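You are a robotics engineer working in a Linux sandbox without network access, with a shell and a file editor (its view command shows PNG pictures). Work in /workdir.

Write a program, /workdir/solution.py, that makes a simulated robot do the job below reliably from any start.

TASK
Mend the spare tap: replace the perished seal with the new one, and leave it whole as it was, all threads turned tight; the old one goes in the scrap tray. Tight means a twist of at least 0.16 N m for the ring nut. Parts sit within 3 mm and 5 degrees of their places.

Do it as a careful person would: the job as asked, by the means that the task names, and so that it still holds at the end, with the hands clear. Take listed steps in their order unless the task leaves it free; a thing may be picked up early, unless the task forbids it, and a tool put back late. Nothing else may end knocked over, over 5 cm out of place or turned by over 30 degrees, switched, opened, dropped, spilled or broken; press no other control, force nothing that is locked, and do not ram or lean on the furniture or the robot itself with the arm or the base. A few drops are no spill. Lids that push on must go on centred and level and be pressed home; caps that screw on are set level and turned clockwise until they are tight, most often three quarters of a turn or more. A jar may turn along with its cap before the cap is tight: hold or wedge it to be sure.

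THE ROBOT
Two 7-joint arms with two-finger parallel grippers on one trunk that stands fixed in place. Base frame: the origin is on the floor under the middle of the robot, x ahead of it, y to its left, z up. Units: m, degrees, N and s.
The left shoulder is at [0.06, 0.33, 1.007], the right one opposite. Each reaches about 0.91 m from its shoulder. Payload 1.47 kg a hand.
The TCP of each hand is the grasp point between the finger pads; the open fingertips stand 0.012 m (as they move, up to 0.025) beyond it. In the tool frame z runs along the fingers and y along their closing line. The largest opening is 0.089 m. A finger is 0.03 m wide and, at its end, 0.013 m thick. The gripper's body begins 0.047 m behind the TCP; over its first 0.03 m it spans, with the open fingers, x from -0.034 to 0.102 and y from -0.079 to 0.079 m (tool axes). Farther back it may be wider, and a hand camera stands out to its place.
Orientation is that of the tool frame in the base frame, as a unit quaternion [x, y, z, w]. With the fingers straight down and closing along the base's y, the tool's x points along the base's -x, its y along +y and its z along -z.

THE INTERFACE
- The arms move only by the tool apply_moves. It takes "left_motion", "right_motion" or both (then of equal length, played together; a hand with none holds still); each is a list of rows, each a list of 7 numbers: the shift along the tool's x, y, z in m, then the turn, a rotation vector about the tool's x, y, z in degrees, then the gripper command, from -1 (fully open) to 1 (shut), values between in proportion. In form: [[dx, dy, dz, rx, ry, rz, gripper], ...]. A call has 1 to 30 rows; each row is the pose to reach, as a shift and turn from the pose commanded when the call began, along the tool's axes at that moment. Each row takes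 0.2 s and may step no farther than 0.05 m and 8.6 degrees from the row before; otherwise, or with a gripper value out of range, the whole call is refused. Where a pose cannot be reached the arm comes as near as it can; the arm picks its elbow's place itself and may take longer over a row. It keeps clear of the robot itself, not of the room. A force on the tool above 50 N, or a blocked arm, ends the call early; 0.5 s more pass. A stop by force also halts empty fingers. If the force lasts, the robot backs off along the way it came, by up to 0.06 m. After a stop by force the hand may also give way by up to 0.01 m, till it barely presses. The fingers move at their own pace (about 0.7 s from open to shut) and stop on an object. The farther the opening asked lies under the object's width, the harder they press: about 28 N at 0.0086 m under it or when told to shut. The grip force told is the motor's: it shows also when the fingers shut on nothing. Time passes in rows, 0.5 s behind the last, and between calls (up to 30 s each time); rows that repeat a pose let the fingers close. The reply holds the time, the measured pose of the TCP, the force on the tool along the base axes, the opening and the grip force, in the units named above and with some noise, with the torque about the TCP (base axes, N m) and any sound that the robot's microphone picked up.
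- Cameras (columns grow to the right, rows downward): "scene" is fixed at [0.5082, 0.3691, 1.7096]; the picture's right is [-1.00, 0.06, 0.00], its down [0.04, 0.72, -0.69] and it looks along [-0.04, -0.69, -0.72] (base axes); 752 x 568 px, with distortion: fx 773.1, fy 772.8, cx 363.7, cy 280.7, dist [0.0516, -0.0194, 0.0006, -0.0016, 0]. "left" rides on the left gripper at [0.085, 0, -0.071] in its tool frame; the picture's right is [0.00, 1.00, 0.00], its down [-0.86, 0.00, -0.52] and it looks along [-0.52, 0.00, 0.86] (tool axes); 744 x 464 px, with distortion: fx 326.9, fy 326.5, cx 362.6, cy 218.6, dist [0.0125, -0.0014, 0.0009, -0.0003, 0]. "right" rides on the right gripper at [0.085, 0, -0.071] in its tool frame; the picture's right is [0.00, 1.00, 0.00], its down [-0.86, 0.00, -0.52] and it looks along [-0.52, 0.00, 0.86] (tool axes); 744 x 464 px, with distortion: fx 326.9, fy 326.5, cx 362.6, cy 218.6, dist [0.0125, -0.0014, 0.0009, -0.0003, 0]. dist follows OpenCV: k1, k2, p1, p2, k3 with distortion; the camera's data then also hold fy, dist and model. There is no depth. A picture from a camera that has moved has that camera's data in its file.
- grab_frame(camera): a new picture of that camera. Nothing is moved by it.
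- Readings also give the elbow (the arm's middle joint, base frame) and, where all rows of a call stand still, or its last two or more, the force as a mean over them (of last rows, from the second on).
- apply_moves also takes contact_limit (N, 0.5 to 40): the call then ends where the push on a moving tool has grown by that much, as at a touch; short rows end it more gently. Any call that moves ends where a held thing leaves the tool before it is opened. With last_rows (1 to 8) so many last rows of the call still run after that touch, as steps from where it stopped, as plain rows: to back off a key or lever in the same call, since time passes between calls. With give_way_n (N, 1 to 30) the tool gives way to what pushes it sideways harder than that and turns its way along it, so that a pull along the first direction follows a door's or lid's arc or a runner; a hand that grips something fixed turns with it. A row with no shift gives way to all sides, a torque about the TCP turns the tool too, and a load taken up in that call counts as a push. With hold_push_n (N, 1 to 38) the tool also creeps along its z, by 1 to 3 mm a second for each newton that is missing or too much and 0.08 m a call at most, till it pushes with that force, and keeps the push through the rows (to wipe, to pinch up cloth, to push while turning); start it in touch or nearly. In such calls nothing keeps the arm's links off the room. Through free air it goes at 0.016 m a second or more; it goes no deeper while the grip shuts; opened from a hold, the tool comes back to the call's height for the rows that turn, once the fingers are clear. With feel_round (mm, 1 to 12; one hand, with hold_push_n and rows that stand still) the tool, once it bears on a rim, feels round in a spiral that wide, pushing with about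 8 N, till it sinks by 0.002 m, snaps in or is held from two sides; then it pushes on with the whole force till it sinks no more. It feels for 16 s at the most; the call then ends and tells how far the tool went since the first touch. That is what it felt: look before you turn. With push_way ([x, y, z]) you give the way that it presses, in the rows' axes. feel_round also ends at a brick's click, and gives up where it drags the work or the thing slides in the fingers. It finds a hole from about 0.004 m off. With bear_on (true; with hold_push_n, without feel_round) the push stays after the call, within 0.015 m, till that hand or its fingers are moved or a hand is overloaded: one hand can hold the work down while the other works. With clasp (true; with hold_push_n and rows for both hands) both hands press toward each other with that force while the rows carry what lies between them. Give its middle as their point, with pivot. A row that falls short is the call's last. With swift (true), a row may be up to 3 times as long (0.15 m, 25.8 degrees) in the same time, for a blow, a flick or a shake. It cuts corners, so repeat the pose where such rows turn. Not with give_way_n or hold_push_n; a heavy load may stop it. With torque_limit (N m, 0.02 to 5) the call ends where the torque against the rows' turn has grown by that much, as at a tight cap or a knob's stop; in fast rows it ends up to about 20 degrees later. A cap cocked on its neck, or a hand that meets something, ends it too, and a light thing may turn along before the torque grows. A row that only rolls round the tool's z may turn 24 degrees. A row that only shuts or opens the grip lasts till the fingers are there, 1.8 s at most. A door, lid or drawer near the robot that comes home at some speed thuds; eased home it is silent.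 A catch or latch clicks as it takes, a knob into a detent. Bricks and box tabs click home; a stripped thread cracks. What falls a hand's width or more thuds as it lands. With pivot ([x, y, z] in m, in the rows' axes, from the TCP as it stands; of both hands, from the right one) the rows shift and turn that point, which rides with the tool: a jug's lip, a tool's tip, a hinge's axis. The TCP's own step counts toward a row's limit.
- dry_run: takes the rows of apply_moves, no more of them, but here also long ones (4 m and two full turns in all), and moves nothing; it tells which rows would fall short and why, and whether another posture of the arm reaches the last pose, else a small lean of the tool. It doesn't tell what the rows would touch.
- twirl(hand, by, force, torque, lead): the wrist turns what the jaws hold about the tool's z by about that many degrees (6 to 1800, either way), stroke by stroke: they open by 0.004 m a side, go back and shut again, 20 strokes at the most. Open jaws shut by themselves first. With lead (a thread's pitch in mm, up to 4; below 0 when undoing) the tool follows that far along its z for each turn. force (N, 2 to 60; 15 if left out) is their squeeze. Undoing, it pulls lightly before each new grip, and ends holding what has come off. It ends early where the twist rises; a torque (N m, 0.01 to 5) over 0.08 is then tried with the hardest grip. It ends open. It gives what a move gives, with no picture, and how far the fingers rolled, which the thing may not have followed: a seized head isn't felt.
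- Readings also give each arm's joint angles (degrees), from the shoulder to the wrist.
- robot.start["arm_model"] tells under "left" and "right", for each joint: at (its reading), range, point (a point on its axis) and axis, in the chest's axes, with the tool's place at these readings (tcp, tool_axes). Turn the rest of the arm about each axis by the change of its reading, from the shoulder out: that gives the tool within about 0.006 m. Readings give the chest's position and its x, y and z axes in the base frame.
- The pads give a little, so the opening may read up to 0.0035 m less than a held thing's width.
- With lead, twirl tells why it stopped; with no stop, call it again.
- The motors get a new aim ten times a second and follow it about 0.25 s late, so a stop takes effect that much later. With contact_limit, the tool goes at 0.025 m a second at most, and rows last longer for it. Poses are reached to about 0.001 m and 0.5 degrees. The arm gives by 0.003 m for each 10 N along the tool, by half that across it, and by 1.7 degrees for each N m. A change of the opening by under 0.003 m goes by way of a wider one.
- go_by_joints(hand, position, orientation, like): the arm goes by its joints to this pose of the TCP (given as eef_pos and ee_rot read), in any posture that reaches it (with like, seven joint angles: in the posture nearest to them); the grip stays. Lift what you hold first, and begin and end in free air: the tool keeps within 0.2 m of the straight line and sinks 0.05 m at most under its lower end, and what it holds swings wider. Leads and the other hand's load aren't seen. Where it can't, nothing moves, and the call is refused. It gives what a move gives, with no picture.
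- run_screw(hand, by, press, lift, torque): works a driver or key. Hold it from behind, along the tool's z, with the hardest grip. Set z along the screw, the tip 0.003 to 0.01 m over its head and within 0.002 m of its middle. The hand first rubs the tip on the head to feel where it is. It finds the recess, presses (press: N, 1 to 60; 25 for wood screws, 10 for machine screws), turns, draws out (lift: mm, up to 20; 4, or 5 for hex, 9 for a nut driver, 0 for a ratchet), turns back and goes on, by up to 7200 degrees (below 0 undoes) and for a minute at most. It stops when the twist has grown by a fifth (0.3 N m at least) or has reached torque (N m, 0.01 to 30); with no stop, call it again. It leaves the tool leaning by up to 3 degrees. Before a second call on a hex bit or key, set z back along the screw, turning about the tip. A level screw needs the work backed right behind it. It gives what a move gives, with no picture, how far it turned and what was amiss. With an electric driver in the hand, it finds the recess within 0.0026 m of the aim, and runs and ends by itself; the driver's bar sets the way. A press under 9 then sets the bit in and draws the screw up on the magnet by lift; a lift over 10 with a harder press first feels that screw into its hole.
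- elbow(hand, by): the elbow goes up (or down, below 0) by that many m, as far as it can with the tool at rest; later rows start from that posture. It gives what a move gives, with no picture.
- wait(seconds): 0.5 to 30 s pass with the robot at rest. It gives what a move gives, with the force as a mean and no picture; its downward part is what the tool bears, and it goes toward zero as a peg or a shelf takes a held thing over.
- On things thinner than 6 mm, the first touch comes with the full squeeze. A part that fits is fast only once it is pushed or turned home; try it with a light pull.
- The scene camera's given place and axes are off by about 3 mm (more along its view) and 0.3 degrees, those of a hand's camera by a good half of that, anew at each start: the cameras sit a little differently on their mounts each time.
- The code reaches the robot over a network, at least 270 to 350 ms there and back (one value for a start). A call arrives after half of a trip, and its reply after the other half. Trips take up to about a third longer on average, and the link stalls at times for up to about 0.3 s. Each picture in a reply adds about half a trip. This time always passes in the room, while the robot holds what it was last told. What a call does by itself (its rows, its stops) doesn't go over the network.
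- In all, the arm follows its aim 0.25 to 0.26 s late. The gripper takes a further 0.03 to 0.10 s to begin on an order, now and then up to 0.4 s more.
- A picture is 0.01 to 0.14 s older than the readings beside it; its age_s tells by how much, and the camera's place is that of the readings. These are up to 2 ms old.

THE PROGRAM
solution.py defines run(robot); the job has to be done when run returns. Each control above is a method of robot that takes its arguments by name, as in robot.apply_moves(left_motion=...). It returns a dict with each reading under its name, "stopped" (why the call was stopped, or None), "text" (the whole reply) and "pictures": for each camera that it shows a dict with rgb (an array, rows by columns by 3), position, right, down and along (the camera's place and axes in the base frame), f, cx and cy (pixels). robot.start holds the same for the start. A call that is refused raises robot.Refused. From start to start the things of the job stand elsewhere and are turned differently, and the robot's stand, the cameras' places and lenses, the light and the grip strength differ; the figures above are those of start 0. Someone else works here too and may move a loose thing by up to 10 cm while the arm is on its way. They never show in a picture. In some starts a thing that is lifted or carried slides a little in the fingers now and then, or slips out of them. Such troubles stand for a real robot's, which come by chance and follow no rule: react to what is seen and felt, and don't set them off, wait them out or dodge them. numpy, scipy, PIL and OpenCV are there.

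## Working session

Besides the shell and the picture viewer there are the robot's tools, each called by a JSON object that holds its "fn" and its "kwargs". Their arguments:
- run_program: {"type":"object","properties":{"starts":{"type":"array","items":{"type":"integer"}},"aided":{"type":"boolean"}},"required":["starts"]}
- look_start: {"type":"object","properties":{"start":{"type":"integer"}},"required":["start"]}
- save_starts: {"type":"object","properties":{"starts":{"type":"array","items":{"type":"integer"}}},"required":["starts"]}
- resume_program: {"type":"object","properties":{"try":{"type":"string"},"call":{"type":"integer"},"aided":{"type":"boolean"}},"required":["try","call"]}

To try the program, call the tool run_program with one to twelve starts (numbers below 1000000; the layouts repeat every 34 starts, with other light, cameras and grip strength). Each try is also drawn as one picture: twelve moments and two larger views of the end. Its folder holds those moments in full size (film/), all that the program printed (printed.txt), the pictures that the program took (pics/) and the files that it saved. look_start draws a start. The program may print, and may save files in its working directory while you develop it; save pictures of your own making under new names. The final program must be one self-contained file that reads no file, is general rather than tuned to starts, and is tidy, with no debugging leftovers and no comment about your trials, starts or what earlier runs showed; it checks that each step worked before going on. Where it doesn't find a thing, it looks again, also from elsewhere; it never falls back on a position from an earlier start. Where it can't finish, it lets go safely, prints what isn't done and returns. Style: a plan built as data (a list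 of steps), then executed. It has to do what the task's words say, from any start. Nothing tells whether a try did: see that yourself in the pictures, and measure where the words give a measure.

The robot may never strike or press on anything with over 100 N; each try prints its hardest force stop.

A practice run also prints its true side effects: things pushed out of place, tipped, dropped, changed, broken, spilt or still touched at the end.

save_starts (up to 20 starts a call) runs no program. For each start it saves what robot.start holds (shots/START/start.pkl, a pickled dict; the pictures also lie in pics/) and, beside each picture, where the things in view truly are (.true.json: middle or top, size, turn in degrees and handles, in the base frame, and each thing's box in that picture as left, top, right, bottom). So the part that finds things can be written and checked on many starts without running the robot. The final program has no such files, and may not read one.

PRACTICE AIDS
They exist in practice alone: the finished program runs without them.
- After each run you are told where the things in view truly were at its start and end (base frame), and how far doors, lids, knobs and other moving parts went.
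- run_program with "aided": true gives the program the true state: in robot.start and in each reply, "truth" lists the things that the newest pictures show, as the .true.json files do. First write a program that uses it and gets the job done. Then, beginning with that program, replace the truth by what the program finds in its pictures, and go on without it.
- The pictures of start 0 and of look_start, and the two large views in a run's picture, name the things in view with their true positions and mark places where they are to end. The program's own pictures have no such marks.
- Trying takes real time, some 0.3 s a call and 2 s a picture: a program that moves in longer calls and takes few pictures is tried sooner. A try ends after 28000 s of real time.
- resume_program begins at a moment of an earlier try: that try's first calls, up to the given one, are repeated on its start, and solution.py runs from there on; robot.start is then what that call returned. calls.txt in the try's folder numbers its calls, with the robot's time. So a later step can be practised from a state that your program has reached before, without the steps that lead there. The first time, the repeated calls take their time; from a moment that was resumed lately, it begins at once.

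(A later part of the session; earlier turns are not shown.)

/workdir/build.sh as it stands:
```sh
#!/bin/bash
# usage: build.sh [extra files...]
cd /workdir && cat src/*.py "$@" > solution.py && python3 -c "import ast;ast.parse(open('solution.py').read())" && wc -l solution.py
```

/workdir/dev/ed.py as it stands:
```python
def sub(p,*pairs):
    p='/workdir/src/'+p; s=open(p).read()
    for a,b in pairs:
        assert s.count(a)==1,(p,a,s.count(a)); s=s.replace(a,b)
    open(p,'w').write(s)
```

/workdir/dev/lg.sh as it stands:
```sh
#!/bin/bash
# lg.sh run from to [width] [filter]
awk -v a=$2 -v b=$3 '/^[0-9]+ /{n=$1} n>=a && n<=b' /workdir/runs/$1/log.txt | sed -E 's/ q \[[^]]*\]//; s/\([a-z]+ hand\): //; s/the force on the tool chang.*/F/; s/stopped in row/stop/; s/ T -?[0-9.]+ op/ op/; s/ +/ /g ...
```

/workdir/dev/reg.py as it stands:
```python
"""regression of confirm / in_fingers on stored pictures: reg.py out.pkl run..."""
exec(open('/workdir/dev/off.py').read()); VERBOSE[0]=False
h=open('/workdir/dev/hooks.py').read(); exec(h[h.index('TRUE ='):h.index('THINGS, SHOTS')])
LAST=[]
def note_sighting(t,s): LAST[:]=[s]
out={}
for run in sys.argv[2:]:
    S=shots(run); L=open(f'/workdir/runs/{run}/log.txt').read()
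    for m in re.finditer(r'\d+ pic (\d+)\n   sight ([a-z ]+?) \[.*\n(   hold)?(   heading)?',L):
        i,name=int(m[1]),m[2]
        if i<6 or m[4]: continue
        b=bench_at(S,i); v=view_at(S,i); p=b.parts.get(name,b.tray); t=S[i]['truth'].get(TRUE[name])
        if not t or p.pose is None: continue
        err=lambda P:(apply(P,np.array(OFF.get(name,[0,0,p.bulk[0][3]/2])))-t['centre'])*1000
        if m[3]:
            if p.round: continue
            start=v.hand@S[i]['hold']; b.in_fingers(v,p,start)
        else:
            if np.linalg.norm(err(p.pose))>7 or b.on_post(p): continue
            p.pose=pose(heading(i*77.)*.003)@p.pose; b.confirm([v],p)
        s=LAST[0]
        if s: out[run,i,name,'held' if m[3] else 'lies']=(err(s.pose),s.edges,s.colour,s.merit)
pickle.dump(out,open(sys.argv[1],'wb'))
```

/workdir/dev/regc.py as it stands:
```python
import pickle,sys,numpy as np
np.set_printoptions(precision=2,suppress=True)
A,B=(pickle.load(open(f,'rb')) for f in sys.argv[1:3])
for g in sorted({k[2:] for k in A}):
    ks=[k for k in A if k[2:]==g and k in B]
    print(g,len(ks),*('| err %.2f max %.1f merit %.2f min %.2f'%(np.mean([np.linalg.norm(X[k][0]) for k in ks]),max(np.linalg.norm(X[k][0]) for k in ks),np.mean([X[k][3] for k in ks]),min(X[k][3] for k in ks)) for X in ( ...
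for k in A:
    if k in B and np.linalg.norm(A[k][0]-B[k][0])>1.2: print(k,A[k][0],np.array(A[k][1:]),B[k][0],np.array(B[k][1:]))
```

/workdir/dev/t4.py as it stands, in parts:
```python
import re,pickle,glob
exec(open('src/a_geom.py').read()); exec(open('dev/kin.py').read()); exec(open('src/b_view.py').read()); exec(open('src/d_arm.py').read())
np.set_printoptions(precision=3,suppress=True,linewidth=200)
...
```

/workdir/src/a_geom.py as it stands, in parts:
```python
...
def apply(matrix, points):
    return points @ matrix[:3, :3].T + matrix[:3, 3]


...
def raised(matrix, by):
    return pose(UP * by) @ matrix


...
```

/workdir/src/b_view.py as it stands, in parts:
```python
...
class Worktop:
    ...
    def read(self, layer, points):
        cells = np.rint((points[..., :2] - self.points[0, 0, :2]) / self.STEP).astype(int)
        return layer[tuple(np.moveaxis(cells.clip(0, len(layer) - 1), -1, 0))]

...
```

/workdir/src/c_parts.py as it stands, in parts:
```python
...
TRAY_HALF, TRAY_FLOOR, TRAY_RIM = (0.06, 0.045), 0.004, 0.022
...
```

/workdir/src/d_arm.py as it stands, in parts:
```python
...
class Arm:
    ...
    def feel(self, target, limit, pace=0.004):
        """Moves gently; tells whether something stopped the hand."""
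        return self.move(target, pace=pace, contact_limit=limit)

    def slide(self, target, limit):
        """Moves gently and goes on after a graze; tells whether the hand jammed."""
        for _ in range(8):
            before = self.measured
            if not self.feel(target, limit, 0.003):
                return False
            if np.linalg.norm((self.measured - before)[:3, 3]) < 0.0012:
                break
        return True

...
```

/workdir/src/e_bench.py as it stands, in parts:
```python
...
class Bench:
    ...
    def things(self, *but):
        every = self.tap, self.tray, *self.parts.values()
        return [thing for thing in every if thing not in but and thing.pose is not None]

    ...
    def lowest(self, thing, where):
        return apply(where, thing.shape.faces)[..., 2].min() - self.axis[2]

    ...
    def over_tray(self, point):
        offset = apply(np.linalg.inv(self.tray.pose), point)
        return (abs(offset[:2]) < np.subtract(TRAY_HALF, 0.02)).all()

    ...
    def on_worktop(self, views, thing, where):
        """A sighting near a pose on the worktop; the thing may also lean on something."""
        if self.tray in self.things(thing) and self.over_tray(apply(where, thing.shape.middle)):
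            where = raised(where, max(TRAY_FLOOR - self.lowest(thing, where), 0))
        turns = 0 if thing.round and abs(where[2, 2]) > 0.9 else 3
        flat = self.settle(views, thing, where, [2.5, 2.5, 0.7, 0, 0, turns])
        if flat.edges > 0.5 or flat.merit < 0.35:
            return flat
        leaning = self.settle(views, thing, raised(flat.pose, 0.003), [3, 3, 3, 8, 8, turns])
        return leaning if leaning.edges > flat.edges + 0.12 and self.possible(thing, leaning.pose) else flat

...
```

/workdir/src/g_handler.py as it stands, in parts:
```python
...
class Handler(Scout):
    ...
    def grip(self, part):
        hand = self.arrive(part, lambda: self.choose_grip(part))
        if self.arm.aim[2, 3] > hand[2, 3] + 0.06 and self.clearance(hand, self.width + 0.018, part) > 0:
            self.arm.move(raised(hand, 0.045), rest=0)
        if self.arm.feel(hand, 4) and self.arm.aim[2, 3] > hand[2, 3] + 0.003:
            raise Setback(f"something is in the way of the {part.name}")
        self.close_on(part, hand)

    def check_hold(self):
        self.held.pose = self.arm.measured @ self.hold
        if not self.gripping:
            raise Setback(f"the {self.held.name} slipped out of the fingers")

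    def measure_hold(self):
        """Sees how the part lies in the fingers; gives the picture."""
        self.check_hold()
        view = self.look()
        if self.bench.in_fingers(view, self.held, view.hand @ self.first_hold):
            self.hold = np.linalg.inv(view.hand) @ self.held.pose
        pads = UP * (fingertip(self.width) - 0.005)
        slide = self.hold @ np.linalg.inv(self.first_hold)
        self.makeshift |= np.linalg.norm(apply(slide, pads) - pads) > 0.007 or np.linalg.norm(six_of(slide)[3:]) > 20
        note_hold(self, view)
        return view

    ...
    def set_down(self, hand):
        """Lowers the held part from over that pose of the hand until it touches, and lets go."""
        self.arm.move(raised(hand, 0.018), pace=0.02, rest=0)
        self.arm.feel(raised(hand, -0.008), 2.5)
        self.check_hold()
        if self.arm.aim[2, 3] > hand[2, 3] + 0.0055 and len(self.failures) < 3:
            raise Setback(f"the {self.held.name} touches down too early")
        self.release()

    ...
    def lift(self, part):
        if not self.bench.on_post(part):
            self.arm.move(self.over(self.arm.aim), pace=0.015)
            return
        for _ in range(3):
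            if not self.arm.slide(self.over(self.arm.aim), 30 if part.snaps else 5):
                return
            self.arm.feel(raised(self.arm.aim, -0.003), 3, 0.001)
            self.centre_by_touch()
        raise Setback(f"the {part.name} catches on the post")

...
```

{"fn": "run_program", "kwargs": {"starts": [208,212,219,220,221,222], "aided": true}}

```text
start 208: the program ran to its end; ended at 915 s after 344 calls; force stops 0; side effects: none; picture: runs/039_start208/film.png
truly, at the start (base frame, m): new seal middle [0.314, -0.041, 0.904], turned -142.0 degrees; swivel spout middle [0.44, 0.004, 1.0], turned -90.0 degrees; slip ring middle [0.44, -0.059, 1.014], turned -90.0 degrees; tap shroud middle [0.44, -0.06, 1.036], turned -90.0 degrees; tap handle middle [0.406, -0.06, 1.07], turned -90.0 degrees; perished seal middle [0.44, -0.06, 0.964], turned -90.0 degrees; scrap top [0.455, -0.219, 0.904], turned -113.0 degrees; kettle lid middle [0.791, -0.085, 1.115], turned to -0.0 degrees (shut 0.0, open 82.0); kitchen scale tare button middle [0.694, 0.135, 0.919], slid to -0.0 (shut 0.0, open 0.002); kettle switch middle [0.693, -0.137, 0.938], turned to 0.0 degrees (shut 0.0, open 14.0); scrap tray middle [0.455, -0.219, 0.911], turned -113.0 degrees
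truly, at the end (base frame, m): new seal middle [0.439, -0.06, 0.964], turned 67.0 degrees; swivel spout middle [0.44, 0.003, 1.0], turned -90.0 degrees; slip ring middle [0.439, -0.06, 1.014], turned -116.0 degrees; tap shroud middle [0.44, -0.06, 1.036], turned -15.0 degrees; tap handle middle [0.406, -0.06, 1.07], turned -89.0 degrees; perished seal middle [0.454, -0.22, 0.908], turned -108.0 degrees; scrap top [0.456, -0.218, 0.904], turned -113.0 degrees; scrap tray middle [0.456, -0.218, 0.911], turned -113.0 degrees
truly, parts that move: kettle lid turns from 0 (shut) to 82 (open) degrees: -0 at the start, -0 to -0 on the way, -0 at the end; kitchen scale tare button slides from 0 (shut) to 2 (open) mm: -0 at the start, -0 to -0 on the way, -0 at the end; kettle switch turns from 0 (shut) to 14 (open) degrees: 0 at the start, 0 to 0 on the way, 0 at the end; middle cupboard drawer slides from 0 (shut) to 473 (open) mm: 0 at the start, 0 to 0 on the way, 0 at the end; left pan cupboard door turns from 0 (shut) to 108 (open) degrees: 0 at the start, 0 to 0 on the way, 0 at the end
#40 Setback (take the shroud off): the shroud touches down too early
#163 Setback (fit the new seal): the fingers missed the new seal
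#344 The tap is mended.

start 212: the program ran to its end; ended at 946 s after 348 calls; force stops 0; side effects: none; picture: runs/039_start212/film.png
truly, at the start (base frame, m): new seal middle [0.471, -0.195, 0.904], turned -58.0 degrees; swivel spout middle [0.54, 0.004, 1.0], turned -90.0 degrees; slip ring middle [0.54, -0.059, 1.014], turned -90.0 degrees; tap shroud middle [0.54, -0.06, 1.036], turned -90.0 degrees; tap handle middle [0.506, -0.06, 1.07], turned -90.0 degrees; perished seal middle [0.54, -0.06, 0.964], turned -90.0 degrees; scrap top [0.589, -0.222, 0.904], turned 171.0 degrees
truly, at the end (base frame, m): new seal middle [0.54, -0.059, 0.964], turned -1.0 degrees; swivel spout middle [0.54, 0.004, 1.0], turned -90.0 degrees; slip ring middle [0.54, -0.06, 1.014], turned -10.0 degrees; tap shroud middle [0.54, -0.06, 1.036], turned -90.0 degrees; tap handle middle [0.506, -0.061, 1.07], turned -89.0 degrees; perished seal middle [0.589, -0.217, 0.908], turned -168.0 degrees; scrap top [0.589, -0.222, 0.904], turned 171.0 degrees; scrap tray middle [0.589, -0.222, 0.911], turned 171.0 degrees
truly, parts that move: kettle switch turns from 0 (shut) to 14 (open) degrees: 0 at the start, 0 to 0 on the way, 0 at the end; kettle lid turns from 0 (shut) to 82 (open) degrees: -0 at the start, -0 to -0 on the way, -0 at the end; kitchen scale tare button slides from 0 (shut) to 2 (open) mm: -0 at the start, -0 to -0 on the way, -0 at the end; left pan cupboard door turns from 0 (shut) to 108 (open) degrees: 0 at the start, 0 to 0 on the way, 0 at the end; middle cupboard drawer slides from 0 (shut) to 473 (open) mm: 0 at the start, 0 to 0 on the way, 0 at the end; right pan cupboard door turns from 0 (shut) to 108 (open) degrees: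 0 at the start, 0 to 0 on the way, 0 at the end
#175 Setback (put the spout back): stopped in row 9 (right hand): the held thing left the tool; the commanded pose is now the measured 
#348 The tap is mended.

start 219: the program ran to its end; ended at 926 s after 374 calls; force stops 0; side effects: none; picture: runs/039_start219/film.png
truly, at the start (base frame, m): new seal middle [0.369, -0.263, 0.904], turned 78.0 degrees; swivel spout middle [0.49, -0.046, 1.0], turned -90.0 degrees; slip ring middle [0.49, -0.109, 1.014], turned -90.0 degrees; tap shroud middle [0.49, -0.11, 1.036], turned -90.0 degrees; tap handle middle [0.456, -0.11, 1.07], turned -90.0 degrees; perished seal middle [0.49, -0.11, 0.964], turned -90.0 degrees; scrap top [0.501, -0.257, 0.904], turned -159.0 degrees; kitchen scale tare button middle [0.744, 0.085, 0.919], slid to -0.0 (shut 0.0, open 0.002); kettle lid middle [0.841, -0.135, 1.115], turned to -0.0 degrees (shut 0.0, open 82.0)
truly, at the end (base frame, m): new seal middle [0.489, -0.11, 0.964], turned 88.0 degrees; swivel spout middle [0.49, -0.046, 1.0], turned -91.0 degrees; slip ring middle [0.489, -0.11, 1.014], turned -47.0 degrees; tap shroud middle [0.49, -0.11, 1.036], turned -31.0 degrees; tap handle middle [0.456, -0.11, 1.07], turned -90.0 degrees; perished seal middle [0.501, -0.254, 0.908], turned -150.0 degrees; scrap top [0.501, -0.257, 0.904], turned -159.0 degrees; scrap tray middle [0.501, -0.257, 0.911], turned -159.0 degrees
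truly, parts that move: kitchen scale tare button slides from 0 (shut) to 2 (open) mm: -0 at the start, -0 to -0 on the way, -0 at the end; kettle lid turns from 0 (shut) to 82 (open) degrees: -0 at the start, -0 to -0 on the way, -0 at the end; kettle switch turns from 0 (shut) to 14 (open) degrees: 0 at the start, 0 to 0 on the way, 0 at the end; middle cupboard drawer slides from 0 (shut) to 473 (open) mm: 0 at the start, 0 to 0 on the way, 0 at the end
#115 Setback (undo the ring nut): the ring nut catches on the post
#374 The tap is mended.

start 220: the program ran to its end; ended at 826 s after 315 calls; force stops 0; side effects: none; picture: runs/039_start220/film.png
truly, at the start (base frame, m): new seal middle [0.438, -0.207, 0.904], turned 31.0 degrees; swivel spout middle [0.54, -0.096, 1.0], turned -90.0 degrees; slip ring middle [0.54, -0.159, 1.014], turned -90.0 degrees; tap shroud middle [0.54, -0.16, 1.036], turned -90.0 degrees; tap handle middle [0.506, -0.16, 1.07], turned -90.0 degrees; perished seal middle [0.54, -0.16, 0.964], turned -90.0 degrees; scrap top [0.587, -0.301, 0.904], turned 10.0 degrees
truly, at the end (base frame, m): new seal middle [0.54, -0.16, 0.964], turned -21.0 degrees; swivel spout middle [0.541, -0.097, 1.0], turned -92.0 degrees; slip ring middle [0.539, -0.16, 1.014], turned -89.0 degrees; tap shroud middle [0.54, -0.16, 1.036], turned -74.0 degrees; tap handle middle [0.506, -0.16, 1.07], turned -90.0 degrees; perished seal middle [0.587, -0.299, 0.908], turned -134.0 degrees; scrap top [0.587, -0.301, 0.904], turned 10.0 degrees; scrap tray middle [0.587, -0.301, 0.911], turned 10.0 degrees
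truly, parts that move: kettle switch turns from 0 (shut) to 14 (open) degrees: 0 at the start, 0 to 0 on the way, 0 at the end; kettle lid turns from 0 (shut) to 82 (open) degrees: -0 at the start, -0 to -0 on the way, -0 at the end; kitchen scale tare button slides from 0 (shut) to 2 (open) mm: -0 at the start, -0 to -0 on the way, -0 at the end; middle cupboard drawer slides from 0 (shut) to 473 (open) mm: 0 at the start, 0 to 0 on the way, 0 at the end; right pan cupboard door turns from 0 (shut) to 108 (open) degrees: 0 at the start, 0 to 0 on the way, 0 at the end; left pan cupboard door turns from 0 (shut) to 108 (open) degrees: 0 at the start, 0 to 0 on the way, 0 at the end
#315 The tap is mended.

start 221: the program ran to its end; ended at 824 s after 318 calls; force stops 0; side effects: none; picture: runs/039_start221/film.png
truly, at the start (base frame, m): new seal middle [0.461, -0.197, 0.904], turned 172.0 degrees; swivel spout middle [0.54, 0.004, 1.0], turned -90.0 degrees; slip ring middle [0.54, -0.059, 1.014], turned -90.0 degrees; tap shroud middle [0.54, -0.06, 1.036], turned -90.0 degrees; tap handle middle [0.506, -0.06, 1.07], turned -90.0 degrees; perished seal middle [0.54, -0.06, 0.964], turned -90.0 degrees; scrap top [0.612, -0.203, 0.904], turned -107.0 degrees; scrap tray middle [0.612, -0.203, 0.911], turned -107.0 degrees
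truly, at the end (base frame, m): new seal middle [0.54, -0.06, 0.964], turned -145.0 degrees; swivel spout middle [0.54, 0.004, 1.0], turned -89.0 degrees; slip ring middle [0.54, -0.06, 1.014], turned -104.0 degrees; tap shroud middle [0.54, -0.06, 1.036], turned 71.0 degrees; tap handle middle [0.506, -0.06, 1.07], turned -89.0 degrees; perished seal middle [0.609, -0.202, 0.908], turned -90.0 degrees; scrap top [0.613, -0.203, 0.904], turned -107.0 degrees; scrap tray middle [0.613, -0.203, 0.911], turned -107.0 degrees
truly, parts that move: kettle switch turns from 0 (shut) to 14 (open) degrees: 0 at the start, 0 to 0 on the way, 0 at the end; kettle lid turns from 0 (shut) to 82 (open) degrees: -0 at the start, -0 to -0 on the way, -0 at the end; kitchen scale tare button slides from 0 (shut) to 2 (open) mm: -0 at the start, -0 to -0 on the way, -0 at the end; right pan cupboard door turns from 0 (shut) to 108 (open) degrees: 0 at the start, 0 to 0 on the way, 0 at the end
#38 Setback (take the shroud off): the shroud touches down too early
#318 The tap is mended.

start 222: the program ran to its end; ended at 1004 s after 380 calls; force stops 0; side effects: none; picture: runs/039_start222/film.png
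truly, at the start (base frame, m): new seal middle [0.582, 0.041, 0.904], turned -179.0 degrees; swivel spout middle [0.54, 0.004, 1.0], turned -90.0 degrees; slip ring middle [0.54, -0.059, 1.014], turned -90.0 degrees; tap shroud middle [0.54, -0.06, 1.036], turned -90.0 degrees; tap handle middle [0.506, -0.06, 1.07], turned -90.0 degrees; perished seal middle [0.54, -0.06, 0.964], turned -90.0 degrees; scrap top [0.575, -0.24, 0.904], turned -72.0 degrees; scrap tray middle [0.575, -0.24, 0.911], turned -72.0 degrees
truly, at the end (base frame, m): new seal middle [0.54, -0.06, 0.964], turned -180.0 degrees; swivel spout middle [0.537, 0.004, 1.0], turned -88.0 degrees; slip ring middle [0.54, -0.06, 1.014], turned -76.0 degrees; tap shroud middle [0.54, -0.06, 1.036], turned 30.0 degrees; tap handle middle [0.506, -0.06, 1.07], turned -90.0 degrees; perished seal middle [0.572, -0.24, 0.908], turned -61.0 degrees; scrap top [0.576, -0.24, 0.904], turned -72.0 degrees; scrap tray middle [0.576, -0.24, 0.911], turned -72.0 degrees
truly, parts that move: kettle switch turns from 0 (shut) to 14 (open) degrees: 0 at the start, 0 to 0 on the way, 0 at the end; kettle lid turns from 0 (shut) to 82 (open) degrees: -0 at the start, -0 to -0 on the way, -0 at the end; kitchen scale tare button slides from 0 (shut) to 2 (open) mm: -0 at the start, -0 to -0 on the way, -0 at the end; right pan cupboard door turns from 0 (shut) to 108 (open) degrees: 0 at the start, 0 to 0 on the way, 0 at the end
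#148 Setback (take the spout off): the spout catches on the post
#380 The tap is mended.
```

```bash
cd /workdir; echo 208; dev/lg.sh 039_start208 36 50 140; echo 221; dev/lg.sh 039_start221 34 48 140; echo 219; dev/lg.sh 039_start219 80 122 140
```

```text
208
36 21 c [0.4394 -0.0595 1.0992] y30 l0 F [0.4 0. -0.4] op 0.0552 heard: pop
37 p10 sight shroud [0.4403 -0.0592 1.0751] t0 y-0.0 [0.55 0.83 1. 0.88] err [0.3 -0.2 -0.4] T0
 hold shroud [0.5 0.3 -1.4] [-0. 0. 0.] False
38 22 [0.6031 -0.1958 0.9991] y-30 l0 F [0.3 -0.2 -0.4] op 0.0545
39 3 [0.6027 -0.1941 0.94] y-30 l0 F [0. -0.8 -0.8] op 0.0545
40 9 c [0.6024 -0.1939 0.9389] y-30 l0 F [0.1 -0.6 -1.] op 0.0545 stop 2 F
!! Setback (take the shroud off): the shroud touches down too early
STEP take the shroud off 1
41 23 c [0.6021 -0.1943 1.0008] y-30 l0 F [-0. 0.3 -0.2] op 0.0545
42 p11 sight shroud [0.6028 -0.195 0.9766] t0 y-60.1 [0.62 0.74 1. 0.91] err [-0.2 0. 0.1] T0
 hold shroud [0.6 0.3 -1.3] [0. 0. -0.] False
43 16 [0.6048 -0.1975 1.0007] y73 l0 F [0.1 -0.4 -0.5] op 0.0545
44 4 [0.6058 -0.1973 0.9398] y73 l0 F [0.8 -0.4 0.] op 0.0545
45 9 c [0.6049 -0.1972 0.9238] y73 l0 F [0.6 -0.3 1.2] op 0.0545 stop 7 F
46 1 [0.6049 -0.1972 0.9237] y73 l0 F [0.4 -0.1 0.3] op 0.0699
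47 6 [0.603 -0.197 0.9979] y73 l0 F [0.2 0.1 0.4] op 0.0699
48 p12 sight shroud [0.6057 -0.1961 0.9004] t0 y43.3 [0.67 0.89 1. 1.03] err [0.7 -0.1 0.9] T0
STEP undo the ring nut 0
49 13 [0.4388 -0.0589 1.1013] y30 l0 F [-0.2 0. 0.2] op 0.064
50 p13 post [0.5 -0.2] [0.51 0.87 0.81] err [-0. -0.7]
221
34 21 c [0.5401 -0.0605 1.1032] y30 l0 F [0. -0.4 -0.3] op 0.0552 heard: pop
35 p10 sight shroud [0.54 -0.061 1.0766] t0 y0.0 [0.53 0.91 1. 0.89] err [-0. -0.8 0.1] T0
 hold shroud [-0.3 0.3 -0.2] [0. 0. 0.] False
36 21 [0.5098 -0.2394 1.0042] y-30 l1 F [-0.2 -0.4 -0.3] op 0.0544
37 3 [0.51 -0.2396 0.9451] y-30 l1 F [0.7 0.2 -0.4] op 0.0544
38 9 c [0.5102 -0.2394 0.9323] y-30 l1 F [-0.2 0.5 0.6] op 0.0544 stop 5 F
!! Setback (take the shroud off): the shroud touches down too early
STEP take the shroud off 1
39 27 c [0.5096 -0.2394 1.0047] y-30 l1 F [0.2 0.2 0.1] op 0.0544
40 p11 sight shroud [0.5096 -0.2394 0.9732] t0 y-59.8 [0.62 0.72 1. 0.91] err [-0.4 -0.5 0.7] T1
 hold shroud [0. 0.4 4.7] [-0. 0. 0.] False
41 3 [0.5095 -0.2405 1.0096] y-30 l1 F [0. -0.3 -0.1] op 0.0544
42 21 [0.5103 -0.2396 1.0097] y132 l0 F [0.2 0.4 0.4] op 0.0544
43 7 [0.5113 -0.239 1.0096] y163 l1 F [-0. -0.1 0.] op 0.0544
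44 3 [0.5107 -0.2398 0.9503] y163 l1 F [-1. -0.2 1.1] op 0.0544
45 9 c [0.5109 -0.2396 0.9346] y163 l1 F [-0.7 -0.5 0.4] op 0.0544 stop 6 F
46 1 [0.5109 -0.2395 0.9346] y163 l1 F [0.2 0.2 0.3] op 0.0702
47 6 [0.5108 -0.2402 0.9999] y163 l1 F [-0. 0.1 0.2] op 0.0702
48 p12 sight shroud [0.5106 -0.2394 0.9012] t0 y132.7 [0.63 0.92 1. 0.99] err [-0.4 0.6 1.7] T0
STEP undo the ring nut 0
219
80 17 [0.4901 -0.11 1.0527] y-141 l0 F [-0.1 0.2 -0.] op 0.0575
81 3 [0.4901 -0.11 1.0527] y-141 l0 F [0. -0.4 0.] op 0.0575
82 1 [0.4902 -0.1099 1.0518] y-141 l0 F [-0.1 0.1 0.2] op 0.0455
83 17 [0.4903 -0.11 1.0533] y-165 l0 F [0.1 -0.1 -2.2] op 0.0455
84 5 c [0.4903 -0.11 1.0533] y-165 l0 F [-1.3 -0.1 -2.4] op 0.0455 stop 3 F
85 1 [0.4903 -0.11 1.0535] y-165 l0 F [-0.3 -0. -0.3] op 0.0576
86 17 [0.49 -0.1099 1.0532] y-141 l0 F [0.3 0.2 -0.1] op 0.0576
87 3 [0.4901 -0.1098 1.0532] y-141 l0 F [-0.2 -0.2 -0.1] op 0.0576
88 1 [0.4901 -0.1099 1.0534] y-141 l0 F [-0. 0. 0.2] op 0.0452
89 17 [0.49 -0.1104 1.0553] y-165 l0 F [0. 0. -0.7] op 0.0452
90 5 c [0.4899 -0.1103 1.0631] y-165 l0 F [0.1 0. -0.3] op 0.0452
91 16 c [0.4904 -0.1101 1.0891] y-165 l0 F [-0.5 -0.8 -0.2] op 0.0109 stop 13 F
92 7 c [0.4904 -0.1101 1.0891] y-165 l0 F [-0.9 -0.4 -0.3] op 0.0107 stop 3 F
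93 5 c [0.4904 -0.1101 1.0891] y-165 l0 F [-0.3 -0.9 0.4] op 0.0107 stop 4 F
94 9 c [0.4904 -0.1101 1.0891] y-165 l0 F [0.5 1. -0.8] op 0.0107 stop 3 F
95 8 c [0.4905 -0.1101 1.0891] y-166 l0 F [0. -1.3 0.7] op 0.0107 stop 3 F
 touches [-0.4303 -0.5268]
96 3 [0.4905 -0.1101 1.0891] y-166 l0 F [-0.2 0.2 0.3] op 0.0107
97 9 c [0.4905 -0.1101 1.0891] y-166 l0 F [0.2 0.2 0.5] op 0.0107 stop 3 F
98 9 c [0.4905 -0.1101 1.0891] y-166 l0 F [0.4 -0.7 -0.8] op 0.0107 stop 3 F
 touches [0.0206 0.0206]
99 3 [0.4905 -0.1101 1.0891] y-166 l0 F [0.1 0.2 0.2] op 0.0107
100 7 c [0.4905 -0.1101 1.0891] y-166 l0 F [-0.1 0. 0.5] op 0.0107 stop 4 F
101 5 c [0.4905 -0.1101 1.0891] y-166 l0 F [0.1 0. 0.8] op 0.0107 stop 4 F
102 8 c [0.4905 -0.1101 1.0891] y-166 l0 F [-0.7 0.2 -0.4] op 0.0107 stop 3 F
103 8 c [0.4905 -0.1101 1.0891] y-166 l0 F [-0.4 -0.2 0.4] op 0.0107 stop 3 F
 touches [-0.0174 -0.0174]
104 3 [0.4905 -0.1101 1.0891] y-166 l0 F [0.2 0.3 0.2] op 0.0107
105 9 c [0.4905 -0.1101 1.0891] y-166 l0 F [0.1 0.2 -1.] op 0.0107 stop 3 F
106 8 c [0.4905 -0.1101 1.0891] y-166 l0 F [0.1 -0.6 0.2] op 0.0107 stop 3 F
 touches [-0.0001 -0.0001]
107 3 [0.4905 -0.1101 1.0891] y-166 l0 F [-0.1 0.2 0.1] op 0.0107
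108 7 c [0.4905 -0.1101 1.0891] y-166 l0 F [-0.5 0.9 0.1] op 0.0107 stop 3 F
109 5 c [0.4905 -0.1101 1.0891] y-166 l0 F [1. -0.1 0.4] op 0.0107 stop 4 F
110 8 c [0.4905 -0.1101 1.0891] y-166 l0 F [-0.7 0.3 -0.4] op 0.0107 stop 2 F
111 8 c [0.4906 -0.1101 1.0891] y-166 l0 F [-0.5 0.4 -0.2] op 0.0107 stop 3 F
 touches [-0. -0.0969]
112 3 [0.4906 -0.1101 1.0891] y-166 l0 F [0.2 0.5 -0.] op 0.0107
113 8 c [0.4906 -0.1101 1.0891] y-166 l0 F [-1.2 0.4 0.5] op 0.0107 stop 3 F
114 9 c [0.4906 -0.1101 1.0891] y-167 l0 F [1.1 -0.2 0.2] op 0.0107 stop 3 F
 touches [0.0148 0.0148]
115 3 [0.4906 -0.1101 1.0891] y-167 l0 F [0. -0. 0.1] op 0.0107
!! Setback (undo the ring nut): the ring nut catches on the post
STEP undo the ring nut 1
116 1 [0.4905 -0.11 1.089] y-166 l0 F [-0.1 0.3 -0.2] op 0.06
117 4 [0.49 -0.11 1.1092] y-166 l0 F [-0.1 0.2 0.] op 0.06
118 p13 sight ring nut [0.4897 -0.1089 1.0634] t0 y-25.7 [-0.01 0.1 1. 0.02] err [-0.2 1. 35.4] T0
119 20 [0.4872 -0.1024 1.1093] y35 l0 F [0. 0.2 -0.4] op 0.06
120 15 [0.4834 -0.098 1.1381] y-60 l0 F [-0.2 -0.1 0.6] op 0.06
121 p14
122 21 [0.4956 -0.1197 1.1379] y105 l0 F [-0.3 -0.5 -0.3] op 0.06
```

```bash
cd /workdir && echo 222; dev/lg.sh 039_start222 108 168 140
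```

```text
222
108 23 [0.6735 -0.2568 1.002] y30 l0 F [0.1 -0.2 -0.2] op 0.0476
109 4 [0.673 -0.2561 0.9421] y30 l0 F [-0.7 0.2 0.6] op 0.0476
110 9 c [0.6734 -0.2553 0.9255] y30 l0 F [-0.1 0.4 -0.3] op 0.0471 stop 6 F
111 1 [0.6733 -0.2553 0.9255] y30 l0 F [-0.2 0. 0.] op 0.0624
112 6 [0.6738 -0.2547 1.0022] y30 l0 F [0.1 -0.3 0.2] op 0.0624
113 p17 sight slip ring [0.6752 -0.2541 0.9029] t0 y-30.1 [0.83 0.67 1. 1.1] err [0.2 0.9 2.9] T0
STEP take the spout off 0
114 3 [0.6738 -0.2548 1.0044] y30 l0 F [-0.1 -0. -0.1] op 0.0382
115 20 [0.5389 -0.0043 1.1022] y-89 l0 F [0. -0. -0.1] op 0.0382
116 p18 post [-0.7 -0.1] [0.58 0.93 0.78] err [-0.4 -0.2]
117 4 [0.539 -0.0043 1.1022] y-89 l0 F [0.2 0.2 -0.1] op 0.0382
118 2 [0.5381 -0.0061 1.0585] y-89 l0 F [-0.2 1. 0.9] op 0.0382
119 14 c [0.5369 -0.0053 1.0139] y-89 l0 F [0. 0.1 0.] op 0.0382
120 1 [0.5376 -0.0055 1.0141] y-89 l0 F [1. 0.1 0.4] op 0.0212
121 30 c [0.538 -0.0055 1.0186] y-89 l0 F [0.5 -0.4 -1.6] op 0.0212 stop 5 F
122 30 c [0.5387 -0.0053 1.0361] y-89 l0 F [-0.5 0.6 -2.7] op 0.0209 stop 8 F
123 30 c [0.5386 -0.0053 1.036] y-89 l0 F [0.2 -0.7 -1.6] op 0.0209 stop 3 F
124 5 c [0.5383 -0.0056 1.0333] y-89 l0 F [1.1 0.9 -4.6] op 0.0209 stop 3 F
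125 8 c [0.5384 -0.0056 1.0334] y-89 l0 F [0. 0.1 -2.8] op 0.0209 stop 2 F
126 9 c [0.5384 -0.0056 1.0335] y-89 l0 F [0. -0.6 -3.6] op 0.0209 stop 2 F
 touches [0.3647 0.3647]
127 3 [0.5382 -0.0056 1.0335] y-89 l0 F [2.3 -0.2 -3.] op 0.0209
128 8 c [0.5384 -0.0056 1.0332] y-89 l0 F [1.4 0.2 -1.2] op 0.0209 stop 3 F
129 9 c [0.5384 -0.0056 1.0332] y-89 l0 F [0. -0.4 -2.3] op 0.0209 stop 2 F
 touches [0.6124 0.6124]
130 3 [0.5385 -0.0056 1.0332] y-89 l0 F [0.4 -0.1 -2.6] op 0.0209
131 30 c [0.5386 -0.0054 1.037] y-89 l0 F [1. 0.3 -1.8] op 0.0209 stop 4 F
132 30 c [0.5386 -0.0054 1.0369] y-89 l0 F [0.3 -1.1 -1.5] op 0.0209 stop 3 F
133 5 c [0.5376 -0.0055 1.0334] y-89 l0 F [2.9 0.5 -1.4] op 0.0209
134 9 c [0.5381 -0.0054 1.0327] y-89 l0 F [1.2 -0.1 -2.8] op 0.0209 stop 3 F
135 8 c [0.5385 -0.0056 1.0328] y-89 l0 F [0. -1.2 -2.6] op 0.0209 stop 3 F
 touches [-0.207 0.0012]
136 3 [0.538 -0.0054 1.0328] y-89 l0 F [1.2 -0.7 -2.6] op 0.0209
137 9 c [0.5383 -0.0054 1.0329] y-89 l0 F [1.2 -2.5 -2.8] op 0.0209 stop 3 F
138 9 c [0.5382 -0.0054 1.033] y-89 l0 F [1.2 -1. -3.6] op 0.0209 stop 4 F
 touches [0.0385 -0.0615]
139 3 [0.5382 -0.0055 1.033] y-89 l0 F [0.8 -0.7 -3.] op 0.0209
140 30 c [0.5387 -0.0054 1.0343] y-89 l0 F [0.7 -1.2 -2.4] op 0.0209 stop 3 F
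141 30 c [0.5386 -0.0054 1.0339] y-89 l0 F [0.8 -0.4 -1.] op 0.0209 stop 3 F
142 5 c [0.5387 -0.0052 1.0309] y-89 l0 F [0.3 -2.6 -2.1] op 0.0209
143 8 c [0.5383 -0.0055 1.0302] y-89 l0 F [0.1 -0.6 -1.9] op 0.0209 stop 2 F
144 9 c [0.5384 -0.0055 1.0299] y-89 l0 F [0.8 -1.6 -2.8] op 0.0209 stop 3 F
 touches [0.0426 0.0448]
145 3 [0.5382 -0.0055 1.03] y-89 l0 F [2. -0.4 -2.9] op 0.0209
146 9 c [0.5386 -0.0055 1.0297] y-89 l0 F [1. -0.8 -2.4] op 0.0209 stop 2 F
147 9 c [0.5387 -0.0055 1.0297] y-89 l0 F [-0.1 0. -2.8] op 0.0209 stop 2 F
 touches [0.3478 0.4477]
148 3 [0.5388 -0.0056 1.03] y-89 l0 F [0.3 0.1 -4.5] op 0.0209
!! Setback (take the spout off): the spout catches on the post
STEP take the spout off 1
149 30 c [0.5387 -0.0055 1.0303] y-89 l0 F [-0.4 -0.3 -1.3] op 0.0209 stop 4 F
150 1 [0.5375 -0.0053 1.0305] y-89 l0 F [0.1 -0.1 -0.4] op 0.0347
151 6 [0.5363 -0.0056 1.1016] y-89 l0 F [-0. -0.5 0.] op 0.0347
152 p19 sight spout [0.5395 -0.0602 0.9865] t0 y92.8 [0.32 0.7 0.89 0.6] err [-1.6 -0.7 19.4] T1
153 20 [0.5467 -0.0466 1.1024] y70 l0 F [-0.5 0.1 -0.3] op 0.0347
154 13 [0.5514 -0.0662 1.1392] y150 l0 F [-0. -0.2 0.4] op 0.0347
155 p20
156 22 [0.5266 -0.061 1.1395] y0 l0 F [0.1 0. 0.1] op 0.0347
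157 p21 sight spout [0.5406 -0.0595 0.9707] t0 y92.0 [0.41 0.69 0.85 0.69] err [0.4 -0. 3.7] T1
158 18 [0.5335 -0.0047 1.1106] y-95 l23 F [0.1 -0. -0.1] op 0.0385
159 p22 sight spout [0.5387 -0.0594 0.9698] t0 y91.4 [0.51 0.93 0.65 0.88] err [-0.9 0. 2.8] T1
160 4 [0.5322 -0.0045 1.1105] y-96 l23 F [-0.1 0.1 0.2] op 0.0385
161 2 [0.5326 -0.0049 1.0565] y-96 l23 F [0.1 0.3 -1.] op 0.0385
162 14 c [0.5324 -0.0046 1.0127] y-96 l23 F [0. 0.4 0.1] op 0.0385
163 1 [0.5326 -0.0046 1.0127] y-96 l23 F [0.5 0.1 0.2] op 0.0216
164 30 c [0.5325 -0.0047 1.1017] y-96 l23 F [-0.7 0.1 -2.4] op 0.0216
165 8 c [0.5313 -0.0044 1.1196] y-96 l23 F [0.2 -0.2 -1.9] op 0.0216
166 p23 sight spout [0.5374 -0.0592 1.0758] t1 y89.4 [0.45 0.84 0.88 0.79] err [-2.9 0.7 1.9] T1
 hold spout [0.1 0.7 0.7] [-0. -0. 2.] False
167 30 [0.6583 -0.3852 1.0184] y-141 l24 F [0.7 0.5 -2.7] op 0.0216
168 3 [0.6582 -0.3849 1.0182] y-141 l24 F [-0. 0.2 -2.4] op 0.0216
```

```bash
cd /workdir && python3 - <<'EOF'
exec(open('/workdir/dev/ed.py').read())
sub('e_bench.py',
('''        if self.tray in self.things(thing) and self.over_tray(apply(where, thing.shape.middle)):
            where = raised(where, max(TRAY_FLOOR - self.lowest(thing, where), 0))
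''','''        in_tray = self.tray in self.things(thing) and self.over_tray(apply(where, thing.shape.middle))
        gap = self.lowest(thing, where) - TRAY_FLOOR * in_tray
        if gap < 0.005:
            where = raised(where, np.clip(gap, 0, 0.0005) - gap)
'''))
sub('d_arm.py',
('''    def slide(self, target, limit):
''','''    def stops_short(self, target, limit, slack):
        """Goes down gently; tells whether the hand is stopped twice running, more than slack over the target."""
        return all(self.feel(target, limit) and (self.aim - target)[2, 3] > slack for _ in range(2))

    def slide(self, target, limit):
'''))
sub('g_handler.py',
("        if self.arm.feel(hand, 4) and self.arm.aim[2, 3] > hand[2, 3] + 0.003:\n","        if self.arm.stops_short(hand, 4, 0.003):\n"),
('''        self.arm.feel(raised(hand, -0.008), 2.5)
        self.check_hold()
        if self.arm.aim[2, 3] > hand[2, 3] + 0.0055 and len(self.failures) < 3:
''','''        early = self.arm.stops_short(raised(hand, -0.008), 2.5, 0.0135)
        self.check_hold()
        if early and len(self.failures) < 3:
'''),
('''                return
            self.arm.feel(raised(self.arm.aim, -0.003), 3, 0.001)
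''','''                return
            self.check_hold()
            self.arm.feel(raised(self.arm.aim, -0.003), 3, 0.001)
'''))
EOF
for r in 208 212 219 220 221 222; do echo == $r; grep -E "STEP|aim |touches|hold |!!| hfp |heading" runs/039_start$r/log.txt | grep -v touches | sed -E 's/^([0-9]+) .* hfp .*/FR/; s/ False//; s/hold [a-z ]+/h/; s/STEP (take|put|see that|turn|undo|fit) the/S/' | awk '/^S/{printf "\n%s |",$0; next}{gsub(/  +/," "); printf "%s;",substr($0,1,50)}' | sed -n '9,20p' | cut -c1-200; echo; done
```

```text
== 208
S old seal in the scrap tray 0 | h[ 0.9 0.3 -0.5] [ 0. -0. -0.];
S new seal 0 |!! Setback (fit the new seal): the fingers missed ;
S new seal 1 | h[ 0.4 0.2 -0.6] [-0. -0. 0.]; h[ 0. 0. -0.6] [-0. -0. 0.]; aim [-1. 3.3 71.5];FR; aim [ 0.1 0. -8.5];
S spout back 0 | h[0.4 0.9 0.9] [ 0. -0. 1.6]; h[0.5 0.9 1. ] [ 0. 0. -0.]; aim [ 0.3 2.2 106.7];FR; aim [0. 0.1 0.8];
S slip ring back 0 | h[0.4 0.2 0.6] [-0. -0. -0.]; h[0.3 0.2 0.9] [-0. 0. -0.]; aim [-0.2 -1.2 63.7]; aim [-0.4 0.7 1.7];
S ring nut back 0 | h[-0.7 0.3 -0.2] [ 0. -0. 0.]; h[-0.7 0.2 -0.1] [0. 0. 0.]; aim [ 1.1 -0.2 49.6];FR; aim [-0.1 0. 0.4];
S ring nut tight 0 |
S spout points as before 0 | heading off -0.3350102104942039;
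S shroud back 0 | h[0.2 0.3 0.4] [ 0. -0. 0.]; h[0.3 0.4 0.3] [ 0. -0. -0.]; aim [ 0.8 -1. 55.2]; aim [-0.2 0.4 1.9];
S handle back 0 | h[ 0.3 0.3 -0.3] [-0. -0. -1.]; h[ 0.3 -0.2 -0.7] [ 0. 0. -0.2]; aim [ 0.3 0.1 23.8];FR; aim [0. 0. 1.5];
S handle points as before 0 | heading off 0.6912967993517896;
S old seal is still in the tray 0 |

== 212
S new seal 0 | h[-0.3 0.1 -1.6] [ 0. -0. -0.]; h[ 0.3 -0. -1.9] [-0. -0. -0.]; aim [-1.1 0.1 72.8]; aim [-0.5 0.3 -4.7];
S spout back 0 | h[-0.1 -0.6 0.5] [ 0. 0. -1.3];!! Setback (put the spout back): stopped in row 9 ;
S spout back 1 | h[ 0.1 -0.1 0.3] [-0. -0. 0.6]; h[ 0.1 -0.1 0.3] [ 0. 0. -0.7]; aim [ -0. 1.2 107.7];FR;FR; aim [ 0. 0.1 -0.5];
S slip ring back 0 | h[0.1 0. 0.6] [-0. 0. 0.]; h[ 0.1 -0. 0.6] [-0. 0. 0.]; aim [ 0.8 0.4 64.9]; aim [0.6 0.2 0.5];
S ring nut back 0 | h[-0.5 0.1 -0.3] [ 0. -0. 0.]; h[-0.5 -0. -0.4] [-0. -0. 0.]; aim [-0.5 -1.4 46.4]; aim [-0.7 -0.2 -0.6];
S ring nut tight 0 |
S spout points as before 0 | heading off -4.1879323073249; heading off -0.3837725778725485;
S shroud back 0 | h[-0.2 0.1 0.3] [-0. -0. 0.]; h[-0.3 0.1 0.4] [-0. 0. 0.]; aim [-0.8 -1.2 55.1]; aim [ 0. -0.4 -0.1];
S handle back 0 | h[ 0.2 -0.1 -0.6] [ 0. -0. -0.2]; h[ 1.2 -0.1 -0.8] [ 0. 0. -1.7]; aim [ 0. 0.6 23.6];FR; aim [-0.1 0. -0.3];
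S handle points as before 0 | heading off 1.1596065728421365;
S old seal is still in the tray 0 |
S hand away 0 |!! The tap is mended.;

== 219
S old seal in the scrap tray 0 | h[0.2 0.1 0.8] [ 0. -0. 0.];
S new seal 0 | h[-0.5 0.1 0.6] [ 0. 0. -0.]; h[-0.4 0.1 0.3] [ 0. -0. -0.]; aim [-0.2 0.8 73. ]; aim [-0.1 0.5 -4.9];
S spout back 0 | h[-0.1 0.7 0.3] [0. 0. 1.3]; h[0. 0.6 0.6] [ 0. -0. -0.]; aim [ -0.2 0.1 107.7]; aim [-0.3 -0.1 0.1];
S slip ring back 0 | h[-0.1 0.1 0.9] [-0. 0. 0.]; h[-0.2 0. 1. ] [-0. -0. 0.]; aim [ 0.1 -0.4 65. ]; aim [ 0.1 -0.3 0.4];
S ring nut back 0 | h[-0.1 0.2 -0.7] [ 0. -0. 0.]; h[-0.4 0.2 -0.2] [0. 0. 0.]; aim [-0.3 0.2 47.4]; aim [0. 0.2 2.4];
S ring nut tight 0 |
S spout points as before 0 | heading off -0.486830687805309;
S shroud back 0 | h[0.1 0.2 0. ] [ 0. 0. -0.]; h[-0. 0.2 0.1] [ 0. -0. 0.]; aim [-0. 0.3 55.5]; aim [ 0.2 -1.1 0. ];
S handle back 0 | h[ 0.1 0.2 -0.6] [0. 0. 0.4]; h[ 0. 0. -1.1] [0. 0. 0.9]; aim [ 0.2 -0.2 22. ]; aim [ 1. -0.1 0.1];
S handle points as before 0 | heading off 0.3063213962235807;
S old seal is still in the tray 0 |
S hand away 0 |!! The tap is mended.;

== 220
S new seal 0 | h[-0.1 0.4 0.2] [-0. 0. -0.]; h[-0.2 0.4 -0. ] [-0. -0. -0.]; aim [-1.3 0.2 70.8];FR; aim [ 0.2 -0.3 -4. ];
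S spout back 0 | h[-0.1 0.8 0.1] [0. 0. 0.2]; h[-0. 0.7 0.2] [ 0. -0. -0.1]; aim [ -1.3 1.8 106.4];FR; aim [-0.1 0. -0.8];
S slip ring back 0 | h[-0.1 0.3 0.5] [-0. 0. 0.]; h[-0. 0.3 0.5] [-0. -0. 0.]; aim [ 0.5 -1. 65. ]; aim [ 0.1 -0.2 0.6];
S ring nut back 0 | h[-0.6 0.2 -0.2] [ 0. -0. 0.]; h[-0.7 0.3 0.1] [-0. 0. 0.]; aim [-1.1 0.2 47.8]; aim [0.3 0.7 2.9];
S ring nut tight 0 |
S spout points as before 0 | heading off -1.7972650504527792;
S shroud back 0 | h[-0.4 0.4 0.7] [ 0. 0. -0.]; h[-0.5 0.5 0.8] [-0. 0. 0.]; aim [-0.2 -2.8 55.9]; aim [ 0.4 -0.7 0.1];
S handle back 0 | h[0.3 0.4 0.1] [-0. 0. -1.2]; h[ 0.2 0.5 -0.1] [ 0. -0. -1.1]; aim [-1.4 -1.6 24.5]; aim [0.7 0.2 0.5];
S handle points as before 0 | heading off 0.29267516154672535;
S old seal is still in the tray 0 |
S hand away 0 |!! The tap is mended.;

== 221
S old seal in the scrap tray 0 | h[ 0.5 0.3 -0.2] [ 0. -0. 0.];
S new seal 0 | h[0. 0.1 0. ] [ 0. -0. -0.]; h[ 0.2 0.1 -0.1] [0. 0. 0.]; aim [-0.5 -0.2 72.4];FR; aim [-0.1 -0.3 -4.2];
S spout back 0 | h[0.2 0.8 0.7] [ 0. -0. 0.1]; h[0.3 0.9 0.5] [-0. 0. -0.1]; aim [ -0.1 0. 106.8]; aim [0. 0.5 0.1];
S slip ring back 0 | h[-0.1 0.2 0.6] [ 0. -0. 0.]; h[0. 0.1 0.4] [0. 0. 0.]; aim [ 0.4 -1. 65. ]; aim [-0.1 0. 0.7];
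S ring nut back 0 | h[-0.3 0.3 -0.2] [-0. -0. 0.]; h[-0.1 0. -0.3] [-0. 0. 0.]; aim [ 0.4 -0.1 48.1]; aim [-0.2 -0.2 0.2];
S ring nut tight 0 |
S spout points as before 0 | heading off 0.1763681262033856;
S shroud back 0 | h[-0.3 0.2 0.4] [-0. -0. 0.]; h[-0.5 0.1 0.5] [-0. 0. 0.]; aim [ 1.2 -0. 55.5]; aim [-0.1 -0.5 0.2];
S handle back 0 | h[-0.1 0.4 -0.7] [-0. 0. -0.9]; h[ 0.3 -0. -0.9] [-0. 0. -0.2]; aim [-0.1 0.1 22.5];FR; aim [0. 0. 0.3];
S handle points as before 0 | heading off 0.7749641395768094;
S old seal is still in the tray 0 |
S hand away 0 |!! The tap is mended.;

== 222
S old seal in the scrap tray 0 | h[-0.4 0.3 0.7] [0. 0. 0.];
S new seal 0 | h[-0.3 0.3 0.7] [-0. -0. -0.]; h[-0.2 0.3 0.3] [-0. -0. -0.]; aim [-1. 0.2 73.1];FR; aim [ 0. 0.1 -7.5];
S spout back 0 | h[-0.1 0.7 0.2] [ 0. -0. 0.3]; h[-0.1 0.8 0.2] [ 0. 0. -0.2]; aim [ 0.5 0.1 108. ];FR; aim [ 0. 0. -0.6];
S slip ring back 0 | h[ 0.6 0.1 -0.3] [-0. 0. 0.]; h[ 0.5 0.3 -0.1] [-0. -0. 0.]; aim [ 0.5 0.6 65.7]; aim [ 0.1 -0. 0.6];
S ring nut back 0 | h[-0.4 0.3 0.3] [ 0. -0. -0.]; h[-0.3 0.3 0.1] [-0. 0. -0.]; aim [-0.2 1.5 48. ];FR; aim [ 0. 0.1 -1.3];
S ring nut tight 0 |
S spout points as before 0 | heading off 2.8879735009976457; heading off 1.6942315648377644;
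S shroud back 0 | h[-0.4 0.2 0.4] [ 0. -0. 0.]; h[-0.4 0.2 0.3] [ 0. -0. 0.]; aim [ 0.7 -0.5 56. ]; aim [ 0.1 -0.5 -0.1];
S handle back 0 | h[ 0.5 0.3 -0.3] [ 0. 0. -0.5]; h[ 0.4 0.2 -0.7] [ 0. 0. -0.4]; aim [-3. -0.2 23.8];FR; aim [ 0. 0. -0.2];
S handle points as before 0 | heading off 0.7443571824477431;
S old seal is still in the tray 0 |
S hand away 0 |!! The tap is mended.;
```

```bash
cd /workdir && ./build.sh dev/hooks.py && export OMP_NUM_THREADS=1 OPENBLAS_NUM_THREADS=1; (python3 dev/reg.py /tmp/r2.pkl 038_start180 038_start183 > /tmp/r2.txt 2>&1 &); python3 dev/mock.py 19; sleep 25; cat /tmp/r2.txt; python3 dev/regc.py /tmp/r2.pkl /tmp/r1.pkl
```

```text
1821 solution.py
19 rows 1475 far 0 tucks 4 elbow 0.017 q6 (32, ['spout'], 40) wall (0.287, ['new seal'], 'j4', 'l0', '')  worst (0.001, ('put_on', ['handle'])) t 30.5 ['l55@-47', 'l45@-54']
('handle', 'held') 6 | err 1.35 max 3.6 merit 0.75 min 0.69 | err 1.35 max 3.6 merit 0.75 min 0.69
('handle', 'lies') 4 | err 1.40 max 2.6 merit 1.06 min 1.01 | err 1.10 max 1.5 merit 1.06 min 1.02
('new seal', 'lies') 2 | err 1.40 max 1.8 merit 1.22 min 1.22 | err 1.47 max 1.8 merit 1.22 min 1.22
('old seal', 'lies') 6 | err 1.29 max 2.2 merit 0.93 min 0.86 | err 1.30 max 2.1 merit 0.85 min 0.78
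('ring nut', 'lies') 4 | err 2.09 max 2.8 merit 1.20 min 1.18 | err 2.12 max 3.0 merit 1.20 min 1.18
('scrap tray', 'lies') 5 | err 1.71 max 2.4 merit 1.09 min 1.00 | err 2.40 max 4.6 merit 1.07 min 0.90
('shroud', 'lies') 4 | err 1.25 max 1.9 merit 0.98 min 0.89 | err 1.26 max 1.9 merit 0.98 min 0.89
('slip ring', 'lies') 4 | err 1.16 max 2.3 merit 1.18 min 1.16 | err 1.74 max 2.9 merit 1.19 min 1.17
('spout', 'held') 9 | err 2.02 max 2.7 merit 0.85 min 0.78 | err 2.02 max 2.7 merit 0.85 min 0.78
('spout', 'lies') 6 | err 2.20 max 3.0 merit 0.88 min 0.87 | err 2.18 max 3.0 merit 0.89 min 0.87
('038_start180', 25, 'spout', 'lies') [-1.53  2.22 -0.67] [0.53 0.87 0.88] [ 0.17  2.6  -0.51] [0.54 0.85 0.88]
('038_start180', 64, 'handle', 'lies') [-2.12 -0.53 -1.37] [0.62 0.99 1.01] [-1.37  0.02 -0.02] [0.63 0.98 1.02]
('038_start183', 65, 'scrap tray', 'lies') [ 0.26  1.15 -0.06] [0.61 0.96 1.  ] [ 4.18  2.   -0.14] [0.55 0.87 0.9 ]
```

```bash
cd /workdir && sed -i 's/\[2.5, 2.5, 0.7, 0, 0, turns\]/[2.5, 2.5, 0.4, 0, 0, turns]/' src/e_bench.py && ./build.sh dev/hooks.py
```

```text
1821 solution.py
```

```bash
cd /workdir && cat > dev/sum.sh <<'EOF'
#!/bin/bash
# per run: setbacks, jams, feel_rounds, worst sightings
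for r in "$@"; do echo -n "$r: "; L=/workdir/runs/$r/log.txt
echo "touch $(grep -c touches $L) FR $(grep -c ' hfp ' $L) maxF $(grep -oE 'F \[[^]]*\]' $L | tr -d 'F[]' | awk '{f=sqrt($1*$1+$2*$2+$3*$3); if(f>m)m=f}END{printf "%.0f",m}') T $(awk '/STEP turn the ring/{f=1} /STEP see that the spout/{f=0} f' $L | grep -oE ' T -?[0-9.]+' | awk '{if($2>m)m=$2}END{print m}') off $(grep 'heading off' $L | awk '{printf "%.1f ",$3}') $(grep -oE 'heard: [a-z]+' $L | sort | uniq -c | awk '{printf "%s:%s ",$3,$1}')"; done
EOF
chmod +x dev/sum.sh; dev/sum.sh 039_start{208,212,219,220,221,222}
```

```text
039_start208: touch 1 FR 4 maxF 8 T 0.28 off -0.3 0.7  pop:2 snap:2 
039_start212: touch 0 FR 3 maxF 6 T 0.28 off -4.2 -0.4 1.2  pop:2 snap:2 thud:1 
039_start219: touch 6 FR 0 maxF 7 T 0.27 off -0.5 0.3  pop:2 snap:2 
039_start220: touch 0 FR 2 maxF 10 T 0.29 off -1.8 0.3  pop:2 snap:2 
039_start221: touch 1 FR 2 maxF 6 T 0.28 off 0.2 0.8  pop:2 snap:2 
039_start222: touch 6 FR 4 maxF 6 T 0.29 off 2.9 1.7 0.7  pop:2 snap:2 
```

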